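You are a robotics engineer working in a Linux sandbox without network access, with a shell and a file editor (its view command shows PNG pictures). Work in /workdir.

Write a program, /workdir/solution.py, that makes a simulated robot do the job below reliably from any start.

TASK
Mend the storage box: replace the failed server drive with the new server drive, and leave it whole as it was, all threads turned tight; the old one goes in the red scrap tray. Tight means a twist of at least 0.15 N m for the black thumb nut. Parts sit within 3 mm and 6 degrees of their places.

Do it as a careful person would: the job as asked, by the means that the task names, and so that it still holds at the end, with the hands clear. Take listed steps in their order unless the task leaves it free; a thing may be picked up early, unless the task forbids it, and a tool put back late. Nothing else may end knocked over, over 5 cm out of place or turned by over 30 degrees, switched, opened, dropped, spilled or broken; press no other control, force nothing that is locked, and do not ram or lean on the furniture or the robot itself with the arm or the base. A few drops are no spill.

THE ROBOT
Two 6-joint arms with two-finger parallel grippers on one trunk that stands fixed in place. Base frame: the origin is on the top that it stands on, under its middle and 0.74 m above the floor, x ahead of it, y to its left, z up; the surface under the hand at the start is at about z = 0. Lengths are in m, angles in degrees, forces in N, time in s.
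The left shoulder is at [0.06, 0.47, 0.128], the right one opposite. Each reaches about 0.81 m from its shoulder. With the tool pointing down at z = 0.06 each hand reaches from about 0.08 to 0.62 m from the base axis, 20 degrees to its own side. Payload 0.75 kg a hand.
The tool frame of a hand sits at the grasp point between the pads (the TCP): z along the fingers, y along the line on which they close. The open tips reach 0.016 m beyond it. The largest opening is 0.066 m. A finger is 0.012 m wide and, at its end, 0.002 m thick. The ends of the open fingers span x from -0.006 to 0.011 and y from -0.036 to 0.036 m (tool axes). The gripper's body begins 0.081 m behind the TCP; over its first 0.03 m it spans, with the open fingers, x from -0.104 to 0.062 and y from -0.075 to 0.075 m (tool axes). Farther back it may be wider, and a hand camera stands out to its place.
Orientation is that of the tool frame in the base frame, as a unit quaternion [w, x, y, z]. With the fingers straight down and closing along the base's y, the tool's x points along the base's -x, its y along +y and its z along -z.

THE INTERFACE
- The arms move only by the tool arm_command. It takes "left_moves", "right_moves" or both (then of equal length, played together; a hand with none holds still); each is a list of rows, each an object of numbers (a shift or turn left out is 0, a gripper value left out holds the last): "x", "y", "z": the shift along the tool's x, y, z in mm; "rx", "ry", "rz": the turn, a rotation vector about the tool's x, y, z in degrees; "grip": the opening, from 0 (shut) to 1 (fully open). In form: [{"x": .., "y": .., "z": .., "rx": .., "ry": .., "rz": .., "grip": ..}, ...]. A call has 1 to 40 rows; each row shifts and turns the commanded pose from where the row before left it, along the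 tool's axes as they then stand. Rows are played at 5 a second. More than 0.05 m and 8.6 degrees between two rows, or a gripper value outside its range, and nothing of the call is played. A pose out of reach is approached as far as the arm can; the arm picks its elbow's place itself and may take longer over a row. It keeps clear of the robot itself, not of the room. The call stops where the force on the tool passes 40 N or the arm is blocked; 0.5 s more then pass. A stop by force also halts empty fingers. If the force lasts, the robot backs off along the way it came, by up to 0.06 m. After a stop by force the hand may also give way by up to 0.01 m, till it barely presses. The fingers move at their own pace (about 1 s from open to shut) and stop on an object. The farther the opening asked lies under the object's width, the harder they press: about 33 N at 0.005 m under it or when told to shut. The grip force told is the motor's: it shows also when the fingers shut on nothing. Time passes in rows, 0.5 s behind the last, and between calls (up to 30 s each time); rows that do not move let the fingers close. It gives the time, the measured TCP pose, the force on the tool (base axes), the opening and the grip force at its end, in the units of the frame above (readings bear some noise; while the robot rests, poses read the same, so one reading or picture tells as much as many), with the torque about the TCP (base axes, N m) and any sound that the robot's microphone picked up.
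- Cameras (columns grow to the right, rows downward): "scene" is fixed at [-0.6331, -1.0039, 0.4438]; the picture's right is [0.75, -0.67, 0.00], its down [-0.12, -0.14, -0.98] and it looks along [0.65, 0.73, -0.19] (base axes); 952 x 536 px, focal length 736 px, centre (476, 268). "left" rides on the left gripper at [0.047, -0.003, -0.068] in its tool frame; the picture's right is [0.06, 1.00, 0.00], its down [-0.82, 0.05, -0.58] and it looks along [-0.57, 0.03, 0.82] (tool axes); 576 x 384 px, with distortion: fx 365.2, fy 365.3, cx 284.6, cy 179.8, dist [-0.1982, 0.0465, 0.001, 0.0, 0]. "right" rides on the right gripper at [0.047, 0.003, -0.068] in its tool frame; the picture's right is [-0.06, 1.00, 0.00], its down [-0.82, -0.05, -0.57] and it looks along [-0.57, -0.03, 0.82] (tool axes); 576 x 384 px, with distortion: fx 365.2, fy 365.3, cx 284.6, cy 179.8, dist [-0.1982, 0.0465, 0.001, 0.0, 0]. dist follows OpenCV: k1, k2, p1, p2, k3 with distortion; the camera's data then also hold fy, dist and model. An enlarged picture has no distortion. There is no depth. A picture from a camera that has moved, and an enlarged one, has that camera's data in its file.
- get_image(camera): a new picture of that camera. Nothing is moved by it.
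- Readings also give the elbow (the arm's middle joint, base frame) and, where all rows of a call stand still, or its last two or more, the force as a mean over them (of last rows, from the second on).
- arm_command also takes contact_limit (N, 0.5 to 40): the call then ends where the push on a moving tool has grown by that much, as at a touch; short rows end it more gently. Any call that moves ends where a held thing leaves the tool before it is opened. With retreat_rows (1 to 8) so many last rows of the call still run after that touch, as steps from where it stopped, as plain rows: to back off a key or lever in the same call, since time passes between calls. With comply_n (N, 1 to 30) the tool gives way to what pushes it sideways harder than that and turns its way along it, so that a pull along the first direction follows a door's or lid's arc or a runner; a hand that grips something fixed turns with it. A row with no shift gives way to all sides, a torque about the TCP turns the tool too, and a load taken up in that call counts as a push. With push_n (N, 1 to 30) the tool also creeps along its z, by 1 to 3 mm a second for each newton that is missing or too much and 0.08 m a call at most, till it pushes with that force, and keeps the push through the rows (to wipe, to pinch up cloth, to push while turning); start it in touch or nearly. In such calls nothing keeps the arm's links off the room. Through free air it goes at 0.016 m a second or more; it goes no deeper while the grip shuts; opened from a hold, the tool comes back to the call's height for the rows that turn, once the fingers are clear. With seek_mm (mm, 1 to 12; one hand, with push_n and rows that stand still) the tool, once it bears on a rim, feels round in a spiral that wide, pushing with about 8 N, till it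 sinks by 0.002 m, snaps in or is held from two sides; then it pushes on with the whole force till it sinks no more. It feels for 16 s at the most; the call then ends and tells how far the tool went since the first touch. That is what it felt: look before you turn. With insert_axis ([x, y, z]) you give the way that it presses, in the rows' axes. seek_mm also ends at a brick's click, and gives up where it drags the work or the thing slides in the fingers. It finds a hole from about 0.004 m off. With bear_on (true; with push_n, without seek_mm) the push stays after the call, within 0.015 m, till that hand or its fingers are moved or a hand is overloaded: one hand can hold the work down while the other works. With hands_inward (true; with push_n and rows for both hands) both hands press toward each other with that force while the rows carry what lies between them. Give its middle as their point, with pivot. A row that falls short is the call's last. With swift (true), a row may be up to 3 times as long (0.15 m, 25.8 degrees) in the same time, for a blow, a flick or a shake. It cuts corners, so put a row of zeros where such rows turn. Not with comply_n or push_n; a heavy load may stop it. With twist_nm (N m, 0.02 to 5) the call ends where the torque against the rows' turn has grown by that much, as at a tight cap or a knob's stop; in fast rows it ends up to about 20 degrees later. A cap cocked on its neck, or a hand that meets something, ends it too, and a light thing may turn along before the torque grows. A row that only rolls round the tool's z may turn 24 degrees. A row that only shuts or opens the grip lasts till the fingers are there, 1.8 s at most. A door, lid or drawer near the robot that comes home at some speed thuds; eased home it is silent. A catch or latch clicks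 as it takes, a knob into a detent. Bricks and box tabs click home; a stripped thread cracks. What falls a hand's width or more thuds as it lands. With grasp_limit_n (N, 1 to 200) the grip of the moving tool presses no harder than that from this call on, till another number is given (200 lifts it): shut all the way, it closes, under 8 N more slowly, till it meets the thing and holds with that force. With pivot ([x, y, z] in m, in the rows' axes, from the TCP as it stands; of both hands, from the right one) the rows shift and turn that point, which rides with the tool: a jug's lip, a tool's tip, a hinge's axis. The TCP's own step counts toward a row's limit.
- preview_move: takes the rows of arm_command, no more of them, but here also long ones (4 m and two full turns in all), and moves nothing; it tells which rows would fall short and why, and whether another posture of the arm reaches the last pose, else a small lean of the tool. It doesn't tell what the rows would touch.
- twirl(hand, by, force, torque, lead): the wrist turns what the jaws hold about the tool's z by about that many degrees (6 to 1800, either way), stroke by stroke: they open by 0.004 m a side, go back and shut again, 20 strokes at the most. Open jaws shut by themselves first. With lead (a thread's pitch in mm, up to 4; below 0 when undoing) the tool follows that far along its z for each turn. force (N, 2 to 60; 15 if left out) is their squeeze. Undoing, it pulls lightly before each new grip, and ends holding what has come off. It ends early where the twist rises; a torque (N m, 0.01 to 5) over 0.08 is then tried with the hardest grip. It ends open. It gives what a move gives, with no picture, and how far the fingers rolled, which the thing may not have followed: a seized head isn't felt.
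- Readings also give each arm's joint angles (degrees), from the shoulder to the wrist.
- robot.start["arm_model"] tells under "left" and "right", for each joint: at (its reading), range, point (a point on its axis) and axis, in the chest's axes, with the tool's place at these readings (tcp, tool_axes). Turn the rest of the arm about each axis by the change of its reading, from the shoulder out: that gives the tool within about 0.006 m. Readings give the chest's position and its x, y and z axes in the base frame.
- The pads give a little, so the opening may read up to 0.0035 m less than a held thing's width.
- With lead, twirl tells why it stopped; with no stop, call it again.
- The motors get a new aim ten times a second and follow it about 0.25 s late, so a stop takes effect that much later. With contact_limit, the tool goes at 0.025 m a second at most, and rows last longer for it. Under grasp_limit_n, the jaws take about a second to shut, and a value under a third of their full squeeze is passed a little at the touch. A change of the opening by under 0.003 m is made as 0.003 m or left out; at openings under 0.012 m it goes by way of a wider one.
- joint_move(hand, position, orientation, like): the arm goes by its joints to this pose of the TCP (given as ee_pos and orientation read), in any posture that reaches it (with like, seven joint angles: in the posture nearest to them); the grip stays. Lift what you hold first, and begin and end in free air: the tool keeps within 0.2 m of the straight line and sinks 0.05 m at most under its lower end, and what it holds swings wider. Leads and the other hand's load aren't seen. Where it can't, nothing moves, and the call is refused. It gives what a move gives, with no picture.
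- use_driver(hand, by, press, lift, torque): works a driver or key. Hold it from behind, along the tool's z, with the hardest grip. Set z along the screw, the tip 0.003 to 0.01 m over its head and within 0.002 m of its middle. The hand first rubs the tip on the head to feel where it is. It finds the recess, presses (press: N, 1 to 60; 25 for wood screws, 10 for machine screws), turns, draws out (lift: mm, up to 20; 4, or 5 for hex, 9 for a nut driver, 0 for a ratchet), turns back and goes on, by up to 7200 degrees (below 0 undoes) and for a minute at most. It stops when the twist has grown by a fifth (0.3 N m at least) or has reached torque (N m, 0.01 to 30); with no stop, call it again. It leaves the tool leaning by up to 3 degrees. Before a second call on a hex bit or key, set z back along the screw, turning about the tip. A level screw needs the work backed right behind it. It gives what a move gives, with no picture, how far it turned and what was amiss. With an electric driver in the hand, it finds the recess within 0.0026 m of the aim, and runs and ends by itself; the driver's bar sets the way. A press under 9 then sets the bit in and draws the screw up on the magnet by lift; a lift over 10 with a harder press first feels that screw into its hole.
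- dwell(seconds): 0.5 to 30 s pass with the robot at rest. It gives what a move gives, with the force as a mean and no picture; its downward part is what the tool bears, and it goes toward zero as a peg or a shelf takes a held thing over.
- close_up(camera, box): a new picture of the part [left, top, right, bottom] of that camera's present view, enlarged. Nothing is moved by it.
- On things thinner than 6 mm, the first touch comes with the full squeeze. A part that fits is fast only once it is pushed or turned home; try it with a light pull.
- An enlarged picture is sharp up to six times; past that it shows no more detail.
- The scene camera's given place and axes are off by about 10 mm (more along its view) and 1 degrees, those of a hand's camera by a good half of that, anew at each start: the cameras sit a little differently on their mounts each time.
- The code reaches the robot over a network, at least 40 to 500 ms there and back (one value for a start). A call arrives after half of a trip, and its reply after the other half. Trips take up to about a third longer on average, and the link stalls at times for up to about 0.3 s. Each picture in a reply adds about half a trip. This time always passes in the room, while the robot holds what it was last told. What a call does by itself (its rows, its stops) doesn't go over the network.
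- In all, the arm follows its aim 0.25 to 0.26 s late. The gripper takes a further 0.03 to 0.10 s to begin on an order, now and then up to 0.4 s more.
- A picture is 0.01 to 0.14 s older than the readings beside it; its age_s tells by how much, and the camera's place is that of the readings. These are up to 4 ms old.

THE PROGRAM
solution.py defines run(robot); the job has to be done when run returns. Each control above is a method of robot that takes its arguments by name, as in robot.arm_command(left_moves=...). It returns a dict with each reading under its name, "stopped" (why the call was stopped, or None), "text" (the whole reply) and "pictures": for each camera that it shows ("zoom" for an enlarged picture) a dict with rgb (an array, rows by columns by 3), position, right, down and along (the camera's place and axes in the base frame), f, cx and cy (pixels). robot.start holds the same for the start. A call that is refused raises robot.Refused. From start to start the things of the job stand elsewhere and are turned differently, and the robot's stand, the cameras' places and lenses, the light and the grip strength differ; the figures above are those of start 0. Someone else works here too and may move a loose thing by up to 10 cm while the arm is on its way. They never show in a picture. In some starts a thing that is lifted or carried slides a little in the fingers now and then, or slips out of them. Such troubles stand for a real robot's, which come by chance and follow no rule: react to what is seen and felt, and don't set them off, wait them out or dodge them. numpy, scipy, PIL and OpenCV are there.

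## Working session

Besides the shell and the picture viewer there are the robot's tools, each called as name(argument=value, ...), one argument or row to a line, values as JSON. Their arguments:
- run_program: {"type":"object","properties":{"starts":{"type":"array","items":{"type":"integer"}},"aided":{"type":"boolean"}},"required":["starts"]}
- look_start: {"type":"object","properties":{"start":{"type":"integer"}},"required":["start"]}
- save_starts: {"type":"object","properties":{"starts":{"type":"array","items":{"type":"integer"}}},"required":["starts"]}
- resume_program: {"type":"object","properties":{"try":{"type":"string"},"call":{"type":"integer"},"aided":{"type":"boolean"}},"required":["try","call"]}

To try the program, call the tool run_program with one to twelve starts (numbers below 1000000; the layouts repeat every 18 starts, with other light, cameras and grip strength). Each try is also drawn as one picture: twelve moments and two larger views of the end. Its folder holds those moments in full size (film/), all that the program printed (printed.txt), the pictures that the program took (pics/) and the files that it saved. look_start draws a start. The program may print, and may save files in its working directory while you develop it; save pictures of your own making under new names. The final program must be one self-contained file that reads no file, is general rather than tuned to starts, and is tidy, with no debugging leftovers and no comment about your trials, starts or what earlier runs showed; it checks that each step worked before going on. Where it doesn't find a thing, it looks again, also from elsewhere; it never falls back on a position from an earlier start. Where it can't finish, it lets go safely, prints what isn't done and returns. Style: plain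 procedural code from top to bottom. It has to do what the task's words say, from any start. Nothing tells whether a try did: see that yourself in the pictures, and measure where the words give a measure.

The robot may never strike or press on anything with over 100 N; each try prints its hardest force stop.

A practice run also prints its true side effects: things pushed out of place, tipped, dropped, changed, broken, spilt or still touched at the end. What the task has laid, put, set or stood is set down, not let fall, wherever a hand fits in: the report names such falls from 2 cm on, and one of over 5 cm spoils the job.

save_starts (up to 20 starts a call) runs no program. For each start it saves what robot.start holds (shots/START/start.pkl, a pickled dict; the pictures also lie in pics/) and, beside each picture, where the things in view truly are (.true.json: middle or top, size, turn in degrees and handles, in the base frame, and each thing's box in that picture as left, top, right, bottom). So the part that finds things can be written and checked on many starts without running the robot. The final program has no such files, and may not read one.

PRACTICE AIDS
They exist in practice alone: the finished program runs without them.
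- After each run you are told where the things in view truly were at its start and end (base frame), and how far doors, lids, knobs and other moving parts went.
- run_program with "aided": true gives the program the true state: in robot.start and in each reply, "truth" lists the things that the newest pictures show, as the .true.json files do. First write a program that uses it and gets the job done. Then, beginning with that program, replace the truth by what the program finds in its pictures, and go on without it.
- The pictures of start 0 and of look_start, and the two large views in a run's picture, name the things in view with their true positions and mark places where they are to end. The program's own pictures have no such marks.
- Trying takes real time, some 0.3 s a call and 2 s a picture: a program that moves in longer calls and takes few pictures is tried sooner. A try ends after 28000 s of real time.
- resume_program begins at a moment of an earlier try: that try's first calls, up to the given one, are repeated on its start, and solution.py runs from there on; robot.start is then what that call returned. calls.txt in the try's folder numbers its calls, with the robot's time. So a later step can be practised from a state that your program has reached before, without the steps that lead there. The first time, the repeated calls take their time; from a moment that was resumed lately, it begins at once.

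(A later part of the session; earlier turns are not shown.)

```bash
cd /workdir; ls; ls runs | tail -8; for r in 079_start139 080_start126 081_start157; do echo == $r; tail -30 runs/$r/trace.txt | cut -c1-200; done
```

```text
cand_03.py
dev
pics
runs
safe_01.py
safe_02.py
safe_03.py
shots
snaps
solution.py
start0
075_start210
075_start211
076_start201
077_start139
078_start83
079_start139
080_start126
081_start157
== 079_start139
 pic 1 r hood 0.98 n124 e0.97 [ 0.2 -8.4 -0.9  0.3 -0.1 -0. ] 
 unhook [ 0.1 -8.4 -0.8  0.3 -0.1 -0. ]
 pic 2 r hood 1.00 n126 e1.00 [ 0.   1.7  0.  -0.2  0.  -0.1] 
 pic 3 r hood 1.00 n144 e1.00 [-0.5 -6.9  0.1 -0.1 -0.   0.6] 
 unhook [-0.3 -6.2  0.1 -0.1  0.   0.6]
 pic 4 r hood 0.99 n124 e0.99 [-5.4  9.5  0.6 -0.8 -0.  -1. ] 
 pic 5 r hood 0.99 n142 e0.98 [ 0.3 -6.3  0.1 -0.3 -0.1 -0.9] 
 unhook [ 0.1 -7.2  0.1 -0.3 -0.  -0.9]
 pic 6 r hood 1.00 n123 e1.00 [-4.3  8.5 -0.5  0.9  0.1 -0.1] 
 pic 7 r hood 0.99 n151 e0.99 [ 0.2  0.4 -0.3  0.3  0.1 -0.1] 
 unhook [ 0.3  0.2 -0.3  0.2  0.1 -0.1]
 = line right (333 -362 152 y180 t10) -> None [ 2.5 -3.8  2. ] F[-2.8 -1.4 -0.9] w44.2 #299
 pic 8 r hood 1.00 n135 e1.00 [-0.5  0.5 -0.2  0.1 -0.  -0. ] 
== 080_start126
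 pic 1 l hood 1.00 n64 e1.00 [-2.3 -6.6 -1.9  0.1  0.4  0.2] 
 unhook [-2.2 -6.6 -1.8  0.1  0.4  0.2]
 pic 2 l hood 1.00 n59 e1.00 [ 0.2  0.5 -0.2  0.   0.1 -0.2] 
 pic 3 l hood 1.00 n94 e1.00 [-0.7 -5.  -0.2  0.1  0.   1.8] 
 unhook [-0.1 -6.4 -0.1  0.1 -0.   1.8]
 pic 4 l hood 1.00 n60 e1.00 [ 0.2 12.4 -0.3  0.  -0.  -0. ] 
 pic 5 l hood 1.00 n94 e1.00 [-0.7 -2.8 -0.1  0.3  0.   0.5] 
 unhook [-0.6 -3.3 -0.1  0.3  0.   0.5]
 = line left (451 346 147 y-180 t12) -> None [-0.7  4.1  0.5] F[-3.1 -0.5 -1.5] w44.0 #279
 pic 6 l hood 1.00 n108 e1.00 [ 1.1  1.6 -0.5  0.1 -0.  -0. ] 
== 081_start157
 pic 1 r hood 0.99 n111 e0.99 [-0.  -8.4 -1.   0.1 -0.8  0.3] 
 unhook [-0.2 -8.1 -0.1  0.1 -0.7  0.3]
 pic 2 r hood 0.58 n64 e0.40 [-25.7  -2.6   3.   -0.1  -0.3  -0.7] REJECTED
 pic 3 r hood 0.63 n83 e0.42 [-25.1 -11.9   3.6  -0.2  -0.2   0.4] 
 unhook [-25.3 -11.    2.9  -0.2  -0.3   0.4]
 pic 4 r hood 0.56 n58 e0.27 [ 24.7 -19.1  -1.    0.2  -0.2   1.4] REJECTED
 pic 5 r hood 0.70 n79 e0.45 [ 24.4 -21.5  -1.4   0.5  -0.4   2.5] 
 unhook [ 25.4 -18.9  -0.9   0.5  -0.3   2.5]
 pic 6 r hood 0.82 n82 e0.87 [-0.6  0.3  0.1  0.2  0.  -0.3] 
 pic 7 r hood 0.88 n97 e0.90 [ 0.2  0.2  0.   0.3 -0.1 -0.1] 
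 unhook [ 0.2  0.  -0.1  0.3 -0.1 -0.1]
 = line right (337 -360 156 y179 t13) -> None [ 5.7 -1.2  8.1] F[1.9 0.4 1. ] w43.5 #296
 pic 8 r hood 0.53 n50 e0.30 [-0.1  0.3 -0.2 -0.  -0.1 -0. ] REJECTED
```

```bash
cd /workdir/dev; wc -l p*.py devaid.py; grep -n "^def " p8_skills.py; sed -n '/^def unhook/,/^def [a-z_]*(/p' p8_skills.py
```

```text
   133 p1_geom.py
   157 p2_model.py
   218 p3_see.py
   159 p4_filter.py
   200 p5_move.py
   163 p6_find.py
   187 p6_lost.py
   389 p7_plan.py
   708 p8_skills.py
   111 p9_job.py
    10 plot.py
   345 devaid.py
  2780 total
5:def survey(shift=0.0):
17:def middle_of(name):
25:def look_at(hand, name, earlier=(), faces=0):
47:def nearer_hands(name):
51:def locate(name, hand=None):
71:def find_label(pics):
85:def inspect(name):
100:def changes_on_table(name):
110:def find_fallen(name):
136:def watch(hand, name, axis, earlier=()):
155:def check_hold(name, hands):
173:def carrying(name, pose):
178:def glance(hand, name, least):
185:def reach_for(hand, name, hold):
202:def close_on(hand, name):
210:def pull_up(hand, name, start, forces):
228:def hold_down(hand, T):
239:def unplug(hand, name):
259:def holes_of(name):
265:def level_on_rod(hand, name):
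275:def pick(hand, name, hold):
299:def unhook(hand, name):
323:def let_go(hand, name, owner=None):
333:def tip_down(hand, name):
343:def set_down(hand, name, pose):
358:def lay_aside(hand, name, goals=()):
362:def fetch(name, goals):
383:def drag(hand, name, T, way):
398:def recover(name):
425:def seat_of(name, height=0.0):
429:def off_seat(name):
434:def feel_about(hand, T, force, width):
447:def take_off(name):
455:def put_on(name):
491:def looks_seated(name, pics):
501:def confirm_seat(name, lookers):
511:def grip_nut(hand, name, turn):
523:def turn_nut(hand, name, turn, pause=0):
531:def comes_off(hand):
544:def reach_for_nut(name, turn):
556:def unscrew(name):
573:def start_nut(name):
604:def screw_on(name):
629:def find_failed_drive():
652:def tray_spots():
658:def scrap_old_drive():
671:def fit_new_drive():
def unhook(hand, name):
    """Open the fingers; if a pad has caught on the handle and drags it along, hold the part down and pull it off."""
    T = where(hand)
    for attempt, force in enumerate(range(15, 27, 2)):
        before = where(name)
        set_grip(hand, 0.044 if attempt else 0.03)
        loosen(name, [1, 5, 0.5, 0.5, 0.5, 1])
        dragged = not see(picture(hand), name, 0.6) or abs(offset(before, where(name), [0, 0, 0.1])[1]) > 3.5
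        trace('unhook', offset(before, where(name), [0, 0, 0.1]))
        if not dragged:
            return
        set_grip(hand, 0.03)
        bear(hand, readings_for(hand, T), -force)
        set_grip(hand, 0.052)
        if attempt:  # scrape it off lengthwise as well
            shifts = np.outer(np.sin(np.linspace(0, 2 * np.pi, 13)), 0.014 * before[:3, 0])
            lean = leaning_on(hand, [0, 0, -force])
            play(hand, [readings_for(hand, frame(shift) @ T) + lean for shift in shifts], free=False)
        set_grip(hand, 0.03)
        bear(hand, readings_for(hand, T), 0)
        loosen(name, [8, 5, 0.5, 0.5, 0.5, 2])
        see(picture(hand), name, 0.6)


def let_go(hand, name, owner=None):
```

```bash
cd /workdir/dev; cat p8_skills.py | sed -n 1,430p
```

```text
# ---------------------------------------------------------------- looking

def survey(shift=0.0):
    """Take pictures all over the table from high above it."""
    pics = []
    for hand in SIDE:
        for k, (x, y) in enumerate(((0.26 - shift, 0.46), (0.38, 0.22 + shift), (0.16 + shift, 0.1))):
            for turn in (-135, -45, 45, 135)[::(-1)**k]:
                swing(hand, [upright(hand, [x, y * SIDE[hand], 0.32], turn + 600 * shift)], FULL_OPENING)
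                pics.append(picture(hand))
        swing(hand, [rest_pose(hand)])
    return pics


def middle_of(name):
    """The middle of a part's upper half, and the distance from which it fits well into a picture."""
    corners = lattice(assembly(name), 1)
    low, high = corners.min(0), corners.max(0)
    distance = 0.16 + 0.4 * (high - low)[:2].max() + 0.12 * (name in S["fallen"])
    return apply(where(name), low + (high - low) * [0.5, 0.5, 0.75]), distance


def look_at(hand, name, earlier=(), faces=0):
    """A picture of a part from where the hand sees most of it, and from another side than the earlier pictures.

    With faces, views along the part's x are preferred: they show the drives' labels.
    """
    if not riders(OTHER[hand]):
        park(OTHER[hand])
    target, distance = middle_of(name)
    sides = [unit(inv(pic["eye"])[:3, 3] - target) for pic in earlier if pic["hand"] == hand]

    def worth(T):
        side = unit((T @ S[hand]["mount"])[:3, 3] - target)
        new = min([0.8] + [np.linalg.norm(side - other) for other in sides])
        return (1 + edges_from(hand, T, name)) * new * (1 + faces * (side @ where(name)[:3, 0])**2)

    poses = viewpoints(hand, target, distance, (-15, 5, 25))
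    if not poses:
        return []
    travel(hand, max(poses, key=worth), FULL_OPENING)
    return [picture(hand)]


def nearer_hands(name):
    return sorted(SIDE, key=lambda hand: np.linalg.norm(where(name)[:3, 3] - shoulder(hand)))


def locate(name, hand=None):
    """Find a part where it was last seen, else round about there, else anywhere on the table."""
    hand = hand or nearer_hands(name)[0]
    seated = S["parts"][name]["owner"] == "chassis"
    name = "chassis" if seated else name
    loosen(name, [3, 3, 0.2, 0.1, 0.1, 2])
    pics, feet = [], (0, 0.004) if "drive" in name else (0,)
    for looker in (hand, hand, OTHER[hand]):
        new = look_at(looker, name, pics)
        pics += new
        if new and (see(new[0], name, 0.72) or len(pics) > 1 and identify(name, pics, feet)):
            return
    for looker in SIDE:
        park(looker)
    if not identify(name, pics + survey(), feet):
        if name in GRIP:
            S["fallen"][name] = GRIP[name]["width"]
        raise Trouble("the %s can't be found" % name)


def find_label(pics):
    """Tell which of the new drive's broad faces bears the label."""
    name, close = "new drive", []
    for hand in nearer_hands(name) * 3:
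        for pic in look_at(hand, name, close, 20):
            close.append(pic)
            pics = pics + [dict(pic, eye=inv(where(hand + " camera")))] if see(pic, name) else pics
        label = label_votes(name, 1, pics) - label_votes(name, -1, pics)
        trace('label', label)
        if abs(label) > 0.9:
            break
    put(name, where(name) @ flat(0, 0, 180 * (label < 0)), [3, 3, 0.5, 0.5, 0.5, 2])


def inspect(name):
    """Pictures of a fallen part from four sides, as they are and, if it is small in them, enlarged."""
    pics, close, place = [], [], apply(where(name), centre_of(name))
    for hand in np.repeat(nearer_hands(name), 4):
        for pic in look_at(hand, name, pics) if len(pics) < 4 else ():
            middle = np.clip(project(pic, apply(pic["eye"], place)), 60, np.array(pic["rgb"].shape[1::-1]) - 60)
            pics.append(pic)
            close.append(picture(hand, np.r_[middle - 60, middle + 60]) if name in NUTS else pic)
    for landmark in ("chassis", "tray"):
        loosen(landmark, [2, 2, 0, 0, 0, 1])
        review(pics, landmark)
    review(pics + close)
    return pics, close


def changes_on_table(name):
    """Look all over the table again, for what may be the part and wasn't there at first."""
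    for hand in SIDE:
        park(hand)
    loosen("chassis", [3, 3, 0, 0, 0, 2])
    pics = survey()
    review(pics, "chassis")
    return [evidence(pic, name, before) for pic, before in zip(pics, S["survey"])]


def find_fallen(name):
    """Find a fallen part in whatever pose: where it was let go, else round about there, else anywhere on the table."""
    spots, views, changes = np.vstack([level(z, 0.01).reshape(-1, 3) for z in np.arange(0.008, 0.22, 0.016)]), [], []
    for attempt in range(11):
        for look in range(3):  # what shows aside of where it was sought gets another look
            place, (pics, close) = apply(where(name), centre_of(name)), inspect(name)
            away = np.linalg.norm((spots - place)[:, :2], axis=1)
            near = [evidence(pic, name, rim=rim) for pic in close for rim in (0.015, 0.005)]
            poses = likely_poses(name, near + (views + changes) * (name not in NUTS), spots[away < 0.05])
            matches = pics and (choose_pose(name, close, poses)
                                or name in NUTS and choose_pose(name, close, resting_poses(name)))
            aside = np.linalg.norm(apply(where(name), centre_of(name)) - place)
            if matches and aside < 0.06:
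                return
            views += [evidence(pic, name) for pic in pics]
            if not matches and (look or aside < 0.02):
                break
        changes += changes_on_table(name) if attempt == 1 else []
        views, changes = ([played_down(view, place, 0.04 * bool(attempt)) for view in group]
                          for group in (views, changes))
        within = spots[away < (2 if attempt else 0.25)]
        for pose, _ in likely_poses(name, changes + views * (attempt % 2 == 0), within)[:1]:
            put(name, pose, FIXED)
    raise Trouble("the fallen %s can't be found" % name)


def watch(hand, name, axis, earlier=()):
    """Bring the other hand to where it sees both the box and the part held over it, along an axis of the box.

    Given the places from which its camera has watched, it takes another, and a lower aim for the part that is now low.
    """
    other, target = OTHER[hand], apply(where("chassis"), [0, 0, 0.1 if earlier else 0.14])

    def worth(T):
        side = unit((T @ S[other]["mount"])[:3, 3] - target)
        new = min([0.5] + [np.linalg.norm(side - unit(place - target)) for place in earlier])
        across = abs(side @ where("chassis")[:3, axis])
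        return edges_from(other, T, name) * edges_from(other, T, "chassis")**0.5 * (0.1 + across**2) * new

    poses = viewpoints(other, target, 0.27, (10, 25, 40, 55))
    if poses:
        travel(other, max(poses, key=worth), FULL_OPENING)
    return [hand] + [other] * bool(poses or earlier)


def check_hold(name, hands):
    """Measure anew how a part sits in the fingers; the cameras of these hands look at it, and at the box if near."""
    pics = [picture(looker) for looker in hands]
    near = np.linalg.norm(where(name)[:2, 3] - where("chassis")[:2, 3]) < 0.12
    start, fits = (S["x"], S["P"]), []
    for slip in (0.7, 4):
        S["x"], S["P"] = start[0].copy(), start[1].copy()
        give(name, slip * np.array([1, 0.1, 1, 0.15, 1.5, 0.15]))  # it slides and turns in the plane of the pads
        matches = [see(pic, name, 0.6) for pic in pics]
        fits.append((sum(np.array([found["count"], found["score"]]) for found in matches if found), S["x"], S["P"]))
    S["x"], S["P"] = fits[int(np.all(0.96 * fits[1][0] > fits[0][0]))][1:]  # a long slide has to fit clearly better
    loosen("chassis", [0.4, 0.4, 0, 0, 0, 0.15])
    for pic in pics if near else ():
        see(pic, "chassis", 0.6)


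# ---------------------------------------------------------------- taking and setting down

def carrying(name, pose):
    """The tool pose that puts a held part at a pose."""
    return pose @ inv(S["parts"][name]["pose"] @ nudge(value(name)))


def glance(hand, name, least):
    """Tell whether a part shows right under the hand, and refine its place."""
    pic, seated = picture(hand), S["parts"][name]["owner"] == "chassis"
    give("chassis" if seated else name, [1, 1, 0, 0, 0, 0.5], where("chassis" if seated else name)[:3, 3])
    return any([seated and see(pic, "chassis"), see(pic, name, least)])


def reach_for(hand, name, hold):
    """Bring the open fingers round a part, looking on the way; close by, the hand's shadow hides some of its edges."""
    def grasp(height=0.0):
        return backed(name, where(name) @ hold, height)

    park(OTHER[hand])
    travel(hand, grasp(0.04) if name in S["fallen"] else lifted(hand, grasp(), grasp()[2, 3] + 0.05), opening_for(name))
    confirmed = name in S["missed"] and np.linalg.norm(gap(where(name), S["missed"].pop(name))[:3]) < 8
    for height, least in ((0.022, 0.55), (0, 0.48), (None, 0.4)):
        if not glance(hand, name, least) and not confirmed and name not in S["fallen"]:
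            S["missed"][name] = where(name)
            raise Trouble("the %s isn't where it was" % name)
        if height is not None:
            line(hand, grasp(height), 8)
            settle(hand, lambda: grasp(height), [1, 1, 2 if height else 1, 0.7, 0.7, 1], tries=5)


def close_on(hand, name):
    set_grip(hand, 0)
    if not holding(hand, name):
        set_grip(hand, opening_for(name))
        line(hand, backed(name, where(hand), 0.04), 8, free=False)
        raise Trouble("the fingers didn't close on the " + name)


def pull_up(hand, name, start, forces):
    """Pull a part straight up from the tool pose start, harder and harder; tells whether it came along."""
    q = readings_for(hand, start)
    for force in forces:
        S["heard"], free_rise = "", gap(forward(hand, q + leaning_on(hand, [0, 0, force])), forward(hand, q))[2]
        stopped, rise = bear(hand, q, force), gap(where(hand), start)[2]
        trace('pull', force, gap(where(hand), start), 'of %.0f' % free_rise, S["reply"][hand + "_contact_force"], S[hand]["width"])
        if not holding(hand, name):
            return False
        if S["heard"] or rise > 0.6 * free_rise:
            bear(hand, readings_for(hand, raised(start, rise / 1000)), 0)
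            return True
        if stopped:
            break
    bear(hand, q, 0)
    return False


def hold_down(hand, T):
    """Lean on the box with the shut fingertips, at the tool pose T in the box's frame."""
    for k in range(3):
        (line if k else travel)(hand, run_up(where("chassis") @ T)[k], opening=0)
        see(picture(hand), "chassis", 0.6)
    settle(hand, lambda: run_up(where("chassis") @ T)[-1], [1.5, 1.5, 4, 2, 2, 2], tries=4)
    line(hand, raised(where("chassis") @ T, -0.004), 3, free=False, contact_limit=6)
    bear(hand, S[hand]["q"], -30)
    trace('held down', offset(where("chassis") @ T, where(hand)), S["reply"][hand + "_contact_force"])


def unplug(hand, name):
    """Pull a drive off its plug; if that takes more than the box weighs, the other hand holds the box down."""
    start, held, other = where(hand), inv(where(hand)) @ where(name), OTHER[hand]
    free = pull_up(hand, name, start, (10, 14, 18))
    T = None if free or not holding(hand, name) else pressing_pose(other)
    if T is not None:
        hold_down(other, inv(where("chassis")) @ T)
        free = pull_up(hand, name, start, (24, 29, 34, 39, 44))
        bear(other, S[other]["q"], 0)
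        for pose in run_up(T)[::-2]:
            line(other, pose, 10, free=False)
    if not free:
        S["barred"] = [(hand, name, "chassis")] * (T is None and holding(hand, name))
        set_grip(hand, GRIP[name]["opening"])
        line(hand, raised(where(hand), 0.04), 8)
        raise Trouble("the %s doesn't come free" % name)
    put(name, held, [1, 0.3, 1, 0.4, 1, 0.4], hand)
    park(other)


def holes_of(name):
    """The lower mouths of a part's two holes, in the box's frame."""
    depth = ROD_TIP - SEAT[name][2, 3] - ON_RODS[name]
    return apply(inv(where("chassis")) @ where(name), [[s * ROD, 0, depth] for s in BOTH])


def level_on_rod(hand, name):
    """A part that hangs askew on a rod binds there: turn it level about that hole, so that no corner comes down."""
    T, corners = where(name), corners_of(name)
    aside, hole = min((np.hypot(abs(hole[0]) - ROD, hole[1]), tuple(hole)) for hole in holes_of(name))
    if aside < 0.012 and 0.85 < abs(T[2, 2]) < np.cos(np.radians(1.5)):
        goal = nudge(np.r_[ORIGIN, tipping(T[:3, 2] * np.sign(T[2, 2]))], apply(where("chassis"), hole)) @ T
        goal = raised(goal, max((apply(T, corners) - apply(goal, corners))[:, 2].max(), 0))
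        line(hand, carrying(name, goal), 2, free=False, contact_limit=12)


def pick(hand, name, hold):
    """Take a part and lift it clear; one that fell may be caught on the box, and is lifted the more gently."""
    owner = S["parts"][name]["owner"]
    reach_for(hand, name, hold)
    close_on(hand, name)
    start = where(hand)
    if owner and "drive" in name:
        unplug(hand, name)
    else:
        hand_to(name, hand, np.full(6, 0.4))
    top = start[2, 3] + (GRIP[name]["lift"] if owner else 0.04)
    for limit in (12, 12, 14, 16, 18, 20) if name in S["fallen"] else (20, 22, 24, 26, 28, 30):
        if name in ON_RODS:
            level_on_rod(hand, name)
        rise = max(top - where(hand)[2, 3], 0.01)
        stopped = line(hand, raised(where(hand), rise), 5, free=False, contact_limit=limit)
        check_hold(name, [hand])
        if not stopped and where(hand)[2, 3] > top - 0.016:
            return
    line(hand, start, 5, free=False, contact_limit=12)
    let_go(hand, name, owner)
    raise Trouble("the %s is caught and can't be lifted" % name)


def unhook(hand, name):
    """Open the fingers; if a pad has caught on the handle and drags it along, hold the part down and pull it off."""
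    T = where(hand)
    for attempt, force in enumerate(range(15, 27, 2)):
        before = where(name)
        set_grip(hand, 0.044 if attempt else 0.03)
        loosen(name, [1, 5, 0.5, 0.5, 0.5, 1])
        dragged = not see(picture(hand), name, 0.6) or abs(offset(before, where(name), [0, 0, 0.1])[1]) > 3.5
        trace('unhook', offset(before, where(name), [0, 0, 0.1]))
        if not dragged:
            return
        set_grip(hand, 0.03)
        bear(hand, readings_for(hand, T), -force)
        set_grip(hand, 0.052)
        if attempt:  # scrape it off lengthwise as well
            shifts = np.outer(np.sin(np.linspace(0, 2 * np.pi, 13)), 0.014 * before[:3, 0])
            lean = leaning_on(hand, [0, 0, -force])
            play(hand, [readings_for(hand, frame(shift) @ T) + lean for shift in shifts], free=False)
        set_grip(hand, 0.03)
        bear(hand, readings_for(hand, T), 0)
        loosen(name, [8, 5, 0.5, 0.5, 0.5, 2])
        see(picture(hand), name, 0.6)


def let_go(hand, name, owner=None):
    """Open the fingers and draw them straight up off a part."""
    hand_to(name, owner, [0.7, 0.7, 1, 0.5, 0.5, 0.5])
    if name == "hood" and not owner and name not in S["fallen"]:
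        unhook(hand, name)
    set_grip(hand, max(opening_for(name), S[hand]["width"]))
    T = where(hand)
    line(hand, backed(name, T, 0.04) if name in S["fallen"] else lifted(hand, T, T[2, 3] + 0.045), 8)


def tip_down(hand, name):
    """Lower a part that leans on one end, in an arc about that end; it turns between the pads meanwhile."""
    T, corners = where(hand) @ frame([0, 0, PAD]), apply(where(name), corners_of(name))
    foot, turn, back = corners[corners[:, 2].argmin()], tipping(where(name)[:3, 2]), tipping(-T[:3, 2])
    path = [frame(apply(nudge(np.r_[ORIGIN, share * turn], foot), T[:3, 3]), rot(0.7 * share * back) @ T[:3, :3])
            for share in np.linspace(0, 0.95, 25)]
    put(name, inv(path[-1] @ frame([0, 0, -PAD])) @ nudge(np.r_[ORIGIN, 0.95 * turn], foot) @ where(name), SEATED, hand)
    play(hand, [readings_for(hand, pose @ frame([0, 0, -PAD])) for pose in path], free=False, contact_limit=15)


def set_down(hand, name, pose):
    travel(hand, carrying(name, raised(pose, 0.04)))
    check_hold(name, [hand])
    if not line(hand, carrying(name, raised(pose, 0.008)), 8, free=False, contact_limit=32):
        settle(hand, lambda: carrying(name, raised(pose, 0.008)), [3, 3, 1.5, 0.8, 0.8, 3], tries=4)
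        line(hand, carrying(name, raised(pose, -0.0015)), 3, free=False, contact_limit=12)
    if pose[2, 2] > 0 and abs(pose[2, 0]) > 0.2 and name in ON_RODS and side_by_side(where(hand)):
        tip_down(hand, name)
    let_go(hand, name)
    if name not in S["fallen"]:
        put(name, flat(*where(name)[:2, 3], heading(where(name)), pose[2, 3]), [1.5, 1.5, 0.5, 0.2, 0.2, 1])
        if not see(picture(hand), name, 0.6):
            locate(name, hand)


def lay_aside(hand, name, goals=()):
    set_down(hand, name, free_spot(hand, name, goals))


def fetch(name, goals):
    """Take a part with a hand that reaches one of the goals(), if need be by way of the table; gives hand and goal."""
    for _ in range(3):
        choice = choose_grasp(name, where(name), goals())
        locate(name, choice and choice[0])
        choice = choose_grasp(name, where(name), goals())
        if choice:
            pick(choice[0], name, choice[1])
            return choice[0], choice[2]
        choice = choose_grasp(name, where(name))
        push = not choice and "drive" not in name and not S["parts"][name]["owner"] and choose_drag(name)
        if choice:
            pick(choice[0], name, choice[1])
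            lay_aside(choice[0], name, goals())
        elif push:
            drag(push[0], name, *push[1:])
        else:
            break
    raise Trouble("the %s is out of reach" % name)


def drag(hand, name, T, way):
    """Press on a part with the shut fingertips, at the tool pose T, and draw it along a way."""
    park(OTHER[hand])
    hold = inv(where(name)) @ T
    travel(hand, backed(name, T, 0.04), 0)
    glance(hand, name, 0.5)
    line(hand, backed(name, where(name) @ hold, 0.006), 8)
    settle(hand, lambda: raised(where(name) @ hold, 0.005), [1, 1, 2, 2, 2, 2], tries=5)
    path = [frame(share * way) @ where(name) @ hold for share in np.r_[0, 0, np.linspace(0, 1, 20)]]
    play(hand, [readings_for(hand, pose) + leaning_on(hand, [0, 0, -5]) for pose in path], free=False)
    trace('dragged', gap(where(hand), path[-1]), S["reply"][hand + "_contact_force"])
    line(hand, backed(name, path[-1], 0.04), 8, free=False)
    put(name, frame(way) @ where(name), FIXED)


def recover(name):
    """Find a fallen part and move it, by stages if need be, till it stands on the bare table or lies in its place."""
    for stage in range(6):
        find_fallen(name)
        pose = where(name)
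        stands = pose[2, 2] > 0.98
        roomy = under(distances(terrain(0, [name]) > 0), apply(pose, corners_of(name))).min() > 0.015
        if alike(name, pose, seat_of(name)) and abs(off_seat(name)[2]) < 3:
            return hand_to(name, "chassis", FIXED)
        if stands and roomy or name == "old drive" and in_tray(name, pose):
            return
        push = name == "bar" and roomy and abs(pose[2, 2]) < 0.2 and stage % 3 < 2 and choose_drag(name, topple=True)
        pinch = not push and choose_pinch(name)
        push = push or not pinch and not roomy and choose_drag(name)
        if pinch:
            hand, hold, S["fallen"][name] = pinch
            pick(hand, name, hold)
            lay_aside(hand, name)
        elif push:
            drag(push[0], name, *push[1:])
        elif stands:
            return
        else:
            raise Trouble("the fallen %s is out of reach" % name)
    raise Trouble("the fallen %s can't be set upright" % name)


def seat_of(name, height=0.0):
    return where("chassis") @ raised(S["seat"][name], height)


def off_seat(name):
    """How far a part lies from its seat."""
```

```bash
cd /workdir/dev; cat p5_move.py; sed -n '/^def exp_unstick/,$p' devaid.py; sed -n '/^def unhook/,/^def let_go/p' ../safe_03.py
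```

```text
# ---------------------------------------------------------------- moving the arms
# A joint only follows once its aim leads it by its dead band. For each arm the program keeps the joint
# readings q, the lead that the aim has at present, and the bands, which it learns on the way.

def read_pose(reply, hand):
    w, x, y, z = reply[hand + "_orientation"]
    return frame(reply[hand + "_ee_pos"], Rotation.from_quat([x, y, z, w]).as_matrix())


def note_joints(hand, q):
    """Each joint that has moved takes up its slack anew."""
    turned = np.abs(q - S[hand].get("q", q))
    moved = S["block"][hand + " slack"][turned > 0.12]
    S["P"][moved], S["P"][:, moved], S["x"][moved] = 0, 0, 0
    loosen(hand + " slack", SLACK * (turned > 0.12))
    loosen(hand + " offset", 0.06 * SLACK * np.sqrt(turned.max()))
    S[hand]["q"] = q


def take_reply(reply):
    """Note the readings of a reply; the rounded joint angles are refined with the tool's pose."""
    S["reply"] = reply
    for hand in SIDE:
        q = np.delete(np.array(reply[hand + "_joint angles"], float), 2)
        J = joint_jacobian(hand, q)
        miss = gap(read_pose(reply, hand), forward(hand, q))
        note_joints(hand, q + np.linalg.solve(J.T @ J + 2 * np.eye(6), J.T @ miss))
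        S[hand]["width"] = reply[hand + "_gripper_width"]
    return reply


def begin(robot):
    S.clear()
    S.update(robot=robot, x=np.zeros(0), P=np.zeros((0, 0)), block={}, parts={}, heard="", seat=dict(SEAT))
    S["running"] = {}  # for each hand and nut, the twists read while the thread ran freely
    S["missed"] = {}  # where a glance has missed a part; if a good look finds it there after all, that settles it
    S["barred"] = []  # the hands that are not to try a part again
    S["fallen"] = {}  # the parts that have fallen, each with its width where it is pinched
    S["heights"] = np.full(level(0, CELL).shape[:2], HIGHEST, np.float32)
    for hand in SIDE:
        pic = robot.start["pictures"][hand]
        axes = Rotation.from_matrix(np.array([pic["right"], pic["down"], pic["along"]]).T).as_matrix()
        S[hand] = {"mount": inv(read_pose(robot.start, hand)) @ frame(pic["position"], axes), "lead": np.zeros(6),
                   "band": np.array([0.33, 0.5, 0.42, 0.18, 0.1, 0.36]), "doubt": np.array([np.diag([0.16, 0.01])] * 6)}
        add_block(hand + " offset", [1, 0.6, 0.8, 2.2, 2.2, 3])
        add_block(hand + " slack", SLACK)
        add_block(hand + " sag", [0, 0.2, 0.4, 0, 0.2, 0], [0, 0.1, 0.4, 0, 0.1, 0])
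        add_block(hand + " camera", [2, 2, 5.5, 0.6, 0.6, 0.6])
    take_reply(robot.start)


def readings_for(hand, T):
    """The joint readings at which the tool truly stands at T."""
    q = inverse(hand, T)
    return q - joint_error(hand, q)


def margin(hand, T):
    """By how many degrees a pose keeps off the nearest limit of a joint."""
    q = readings_for(hand, T)
    return min((q - JOINT_LOW).min(), (JOINT_HIGH - q).min())


def leaning_on(hand, force):
    """The lead of the joints that makes the tool push with a force."""
    return joint_jacobian(hand, S[hand]["q"])[:3].T @ force * (0.18 / np.pi) / STIFFNESS


def rows_through(hand, aims):
    """The rows that lead through these joint angles; a step that is too long for one row takes two."""
    poses = [forward(hand, aims[0])]
    for T in [forward(hand, q) for q in aims[1:]]:
        too_long = (np.linalg.norm(gap(T, poses[-1]).reshape(2, 3), axis=1) > [48, 8.4]).any()
        poses += [between(poses[-1], T, 0.5)] * int(too_long) + [T]
    return [dict(zip(("x", "y", "z", "rx", "ry", "rz"), offset(A, B).tolist())) for A, B in zip(poses, poses[1:])]


def width_of(name):
    return S["fallen"].get(name, GRIP[name]["width"])


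def opening_for(name):
    return min(GRIP[name]["opening"] - GRIP[name]["width"] + width_of(name), FULL_OPENING)


def holding(hand, name):
    width = S[hand]["width"]
    return width > 0.0005 and abs(width - width_of(name)) < (0.007 if name in S["fallen"] else 0.004)


def command(hand, rows, free=True, **options):
    """Send rows to an arm; tells whether they were stopped, which is a trouble if the way was meant to be free."""
    stopped = take_reply(S["robot"].arm_command(**{hand + "_moves": rows}, **options))["stopped"]
    S["heard"] += S["reply"]["text"].partition("heard:")[2].partition("\n")[0]
    for arm in (S["left"], S["right"]) if stopped else ():
        arm["lead"] = np.zeros(6)
        arm["doubt"][:, 0, 0] += 0.1
    for name in riders(hand):
        if not holding(hand, name):
            T = where(name)
            below = under(terrain(0, [name]), apply(T, lattice(MODEL[name], 0.005)))
            put(name, flat(*T[:2, 3], heading(T), np.percentile(below, 85)), FIXED)
            S["fallen"][name] = GRIP[name]["width"]
            raise Trouble("the %s has slipped out of the fingers" % name)
    if stopped and free:
        raise Trouble("the %s arm was stopped: %s" % (hand, stopped))
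    return bool(stopped)


def play(hand, path, opening=None, free=True, **options):
    """Run through a list of joint readings, leading each joint by its band; tells why it stopped, if it did."""
    arm = S[hand]
    aims, goal, way = [arm["q"] + arm["lead"]], arm["q"], np.zeros(6)
    for q in path:
        moves = np.abs(q - goal) > 0.03
        way, goal = np.where(moves, np.sign(q - goal), way), np.where(moves, q, goal)
        aims.append(goal + arm["band"] * way)
    aims += [aims[-1], goal]
    rows = rows_through(hand, aims)
    if opening is not None:
        rows[0]["grip"] = opening / FULL_OPENING
    distance = np.abs(goal - arm["q"]).max()
    if command(hand, rows, free, **options):
        return S["reply"]["stopped"]
    arm["lead"] = goal - arm["q"]
    for j in range(6) if free else ():
        doubt = arm["doubt"][j]
        doubt += np.diag([0.001 + (0.015 * distance)**2, 0.00002 + (0.001 * distance)**2])
        if way[j]:
            sense = np.array([1, way[j]])
            gain = doubt @ sense / (sense @ doubt @ sense + 0.14**2)
            doubt -= np.outer(gain, sense @ doubt)
            bias, wider = gain * (goal[j] - arm["q"][j])
            arm["lead"][j] -= bias
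            arm["band"][j] = np.clip(arm["band"][j] + wider, 0.03, 1.2)
    return None


def bear(hand, q, force):
    """Go over, bit by bit, to pushing upward with a force from the joint readings q."""
    aims = np.linspace(S[hand]["q"] + S[hand]["lead"], q + leaning_on(hand, [0, 0, force]), 4)
    return play(hand, aims[1:], free=False)


def line(hand, T, step=20.0, **options):
    """Move the tool along a straight line, step millimetres a row."""
    A = where(hand)
    way = gap(T, A)
    n = int(np.clip(np.ceil(max(np.linalg.norm(way[:3]) / step, np.linalg.norm(way[3:]) / 6)), 1, 34))
    shares = np.arange(1, n + 1) / n
    if n > 1:
        shares = np.r_[0.3 / n, shares[:-1], 1 - 0.3 / n, 1]
    return play(hand, [readings_for(hand, between(A, T, s)) for s in shares], **options)


def swing(hand, poses, opening=None):
    """Move through free air by the joints, from pose to pose."""
    knots = [S[hand]["q"]] + [readings_for(hand, T) for T in poses]
    fine = np.vstack([np.linspace(a, b, 20) for a, b in zip(knots, knots[1:])])
    steps = [np.linalg.norm(gap(forward(hand, a), forward(hand, b)).reshape(2, 3), axis=1)
             for a, b in zip(fine, fine[1:])]
    rows = np.r_[0, np.cumsum((np.array(steps) / [28, 6.5]).max(1))]
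    n = int(rows[-1]) + 2
    marks = np.r_[0.3, np.arange(1, n), n - 0.3, n] / n * rows[-1]
    path = np.array([np.interp(marks, rows, joint) for joint in fine.T]).T
    for part in np.array_split(path, len(path) // 35 + 1):
        play(hand, part, opening)


def settle(hand, goal, limits, point=ORIGIN, tries=8):
    """Bring a point of the tool within limits (base axes) of where the tool pose goal() has it."""
    arm = S[hand]
    for attempt in range(tries + 1):
        now = where(hand) @ frame(point)
        miss = gap(goal() @ frame(point), now) / limits
        if np.abs(miss).max() < 1 or attempt == tries:
            return np.abs(miss).max()
        J = joint_jacobian(hand, arm["q"])
        J[:3] += np.cross(np.radians(J[3:].T), (now[:3, 3] - where(hand)[:3, 3]) * 1000).T
        J /= np.asarray(limits, float)[:, None]
        best = (np.inf, None)
        for used in itertools.product((0, 1), repeat=6):
            A = J * used
            step = np.linalg.solve(A.T @ A + 0.05 * np.eye(6), A.T @ miss)
            cost = np.sum((miss - A @ step)**2) + np.sum((0.1 * A)**2)
            if any(used) and cost < best[0]:
                best = (cost, step)
        play(hand, [arm["q"] + best[1] / max(1, np.abs(best[1]).max() / 2.5)])


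def set_grip(hand, opening):
    command(hand, [{"grip": min(opening / FULL_OPENING, 1)}])


def roll(hand, turn, pause=0):
    """Turn the tool about its own axis, clockwise seen from above; gives the twist that it then bears."""
    n = int(np.ceil(abs(turn) / 22))
    command(hand, [{"rz": turn / n}] * n + [{"rz": 0}] * pause)
    return -read_pose(S["reply"], hand)[:3, 2] @ S["reply"][hand + "_torque"]
def exp_unstick(robot,hand,names):
    """from a moment at which the hood clings to a finger (opening 0.03): try ways to free it, in turn"""
    restore(robot,'069_start139',sorted(int(f.split('_')[-1][:-4]) for f in __import__('glob').glob('/workdir/runs/069_start139/ck_*'))[1])
    S['parts']={}; S[hand]['lead']=np.zeros(6); S['x'][:]=0
    def hood():
        S['robot'].get_image(camera=hand); t=truth('hood')[0]; return np.array(t['centre'])*1000,t['tilt'],t['yaw']
    def press(T,f): return readings_for(hand,T)+leaning_on(hand,[0,0,-f])
    T=where(hand); across=T[:3,1]; along=unit(np.cross(across,[0,0,1])); tip=apply(T,[0,0,0.016]); wave=np.sin(np.linspace(0,2*np.pi,13))
    def rock(axis,deg,f,about=tip):
        play(hand,[press(nudge(np.r_[ORIGIN,w*deg*axis],about)@T,f) for w in np.r_[0,wave]]+[readings_for(hand,T)],free=False)
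    def opened(f):
        play(hand,[press(T,f/2),press(T,f)],free=False); set_grip(hand,0.05); set_grip(hand,0.03); play(hand,[press(T,f/2),press(T,0)],free=False)
    ways={'peel':lambda:rock(along,12,12),'pitch':lambda:rock(across,15,12,T[:3,3]),'pitchtip':lambda:rock(across,15,12),'yaw':lambda:rock(np.array([0,0,1.]),20,12),'open':lambda:opened(15),'open25':lambda:opened(25),'none':lambda:0}
    for n in names:
        a=hood(); ways[n](); b=hood(); set_grip(hand,0.044); c=hood(); set_grip(hand,0.03); moved=(c[0]-b[0])@across
        print(n,'moved',b[0]-a[0],'tilt',a[1],b[1],'yaw',b[2]-a[2],'| on opening %.1f'%moved,feel(hand),'FREE' if abs(moved)<2.5 else 'stuck')
        if abs(moved)<2.5: break
    set_grip(hand,0.045); a=hood(); line(hand,raised(T,0.02),8,free=False); print('lift',hood()[0]-a[0])

def exp_unhook(robot,cases):
    """the real release, from just before the fingers opened in a recorded cling"""
    import glob,re
    run,call=[c for c in cases if abs(float(open('/workdir/runs/%s/calls.txt'%c[0]).read().split('\n')[c[1]-1].split()[1])-robot.start['time'])<0.3][0]
    txt=open('/workdir/runs/%s/trace.txt'%run).read(); m=re.search(r'> let_go (\w+) hood[^\n]*#%d\n *pic (\d+)'%call,txt); hand=m.group(1)
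    restore(robot,run,max(c for c in (int(f.split('_')[-1][:-4]) for f in glob.glob('/workdir/runs/%s/ck_*'%run)) if c<call))
    lens={h:S[h]['lens'] for h in SIDE}; S.update(pickle.load(open('/workdir/runs/%s/pic%03d.pkl'%(run,int(m.group(2))),'rb'))[1])
    for h in SIDE: S[h]['lens']=lens[h]
    take_reply(robot.start); a=true_of('hood'); unhook(hand,'hood'); set_grip(hand,0.045); line(hand,raised(where(hand),0.045),8); ok=see(picture(hand),'hood',0.6); b=true_of('hood')
    print(run,'hood',a['centre'],'->',b['centre'],'tilt',b['tilt'],'seen',bool(ok),[l.split('unhook')[1].split()[1:3] for l in open('trace.txt') if 'unhook' in l])
def unhook(hand, name):
    """Open the fingers by stages; a pad that has caught on the handle and drags it along is scraped off lengthwise."""
    for opening, force in ((0.03, 12), (0.042, 15), (0.054, 18), (0.066, 20)):
        before = where(name)
        set_grip(hand, opening)
        loosen(name, [1, 5, 0.5, 0.5, 0.5, 1])
        dragged = not see(picture(hand), name, 0.6) or abs(offset(before, where(name), [0, 0, 0.1])[1]) > 3.5
        if not dragged:
            return
        T, shifts = where(hand), np.outer(np.sin(np.linspace(0, 2 * np.pi, 13)), 0.014 * before[:3, 0])
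        path = [readings_for(hand, frame(shift) @ T) + leaning_on(hand, [0, 0, -force]) for shift in shifts]
        play(hand, path + [readings_for(hand, T)], free=False)
        loosen(name, [8, 3, 0.5, 0.5, 0.5, 2])
        see(picture(hand), name, 0.6)


def let_go(hand, name, owner=None):
```

```bash
cd /workdir/runs; for r in 076_start201 077_start139 078_start83 079_start139 080_start126 081_start157; do echo == $r; cat $r/printed.txt | cut -c1-250 | tail -8; done; echo; tail -32 077_start139/calls.txt | cut -c1-220 | tail -12; echo; tail -28 079_start139/calls.txt | cut -c1-220
```

```text
== 076_start201
none moved [0. 0. 0.] tilt 2 2 yaw 0.0 | on opening 7.0 F[ 0.2 -1.3 -1.8] w30.4 stuck
open moved [ 4.  1. -2.] tilt 2 0 yaw -1.0 | on opening 0.0 F[-1.7  0.7 -1.9] w30.1 FREE
lift [0. 0. 0.]
== 077_start139
none moved [0. 0. 0.] tilt 0 0 yaw 0.0 | on opening 7.0 F[-0.8  1.  -2. ] w30.5 stuck
open moved [ 1. -2.  0.] tilt 0 0 yaw 360.0 | on opening 0.0 F[ 0.4  0.4 -1.2] w30.2 FREE
lift [0. 0. 0.]
== 078_start83
none moved [0. 0. 0.] tilt 1 1 yaw 0.0 | on opening 7.2 F[-0.3  0.  -2.4] w29.7 stuck
open moved [ 3. -1. -1.] tilt 1 0 yaw 4.0 | on opening 0.0 F[ 1.5  3.2 -1.3] w30.4 FREE
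lift [0. 0. 0.]
== 079_start139
069_start139 hood [0.332, -0.355, 0.059] -> [0.342, -0.354, 0.056] tilt 0 seen True [['0.1', '-8.4'], ['-6.2', '0.1'], ['0.1', '-7.2'], ['0.3', '0.2']]
== 080_start126
062_start126 hood [0.444, 0.337, 0.059] -> [0.443, 0.336, 0.056] tilt 0 seen True [['-6.6', '-1.8'], ['-6.4', '-0.1'], ['-3.3', '-0.1']]
== 081_start157
070_start157 hood [0.334, -0.353, 0.058] -> [0.339, -0.355, 0.056] tilt 0 seen False [['-8.1', '-0.1'], ['-11.', '2.9'], ['25.4', '-18.9'], ['0.2', '0.']]

299 595.7 s arm_command
300 597.6 s arm_command
301 598.7 s arm_command
302 600.2 s arm_command
303 600.4 s get_image
304 601.6 s arm_command
305 601.8 s get_image
306 602.9 s arm_command
307 604.0 s arm_command
308 604.2 s get_image
309 606.4 s arm_command
310 606.5 s get_image

300 599.3 s arm_command
301 599.5 s get_image
302 600.8 s arm_command
303 601.0 s get_image
304 602.2 s arm_command
305 603.9 s arm_command
306 606.1 s arm_command
307 609.8 s arm_command
308 611.0 s arm_command
309 612.7 s arm_command
310 612.9 s get_image
311 614.2 s arm_command
312 614.4 s get_image
313 615.7 s arm_command
314 617.3 s arm_command
315 619.9 s arm_command
316 623.5 s arm_command
317 624.8 s arm_command
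318 626.5 s arm_command
319 626.7 s get_image
320 628.0 s arm_command
321 628.2 s get_image
322 629.3 s arm_command
323 632.0 s arm_command
324 632.2 s get_image
325 632.5 s get_image
326 632.8 s get_image
327 633.1 s get_image
```

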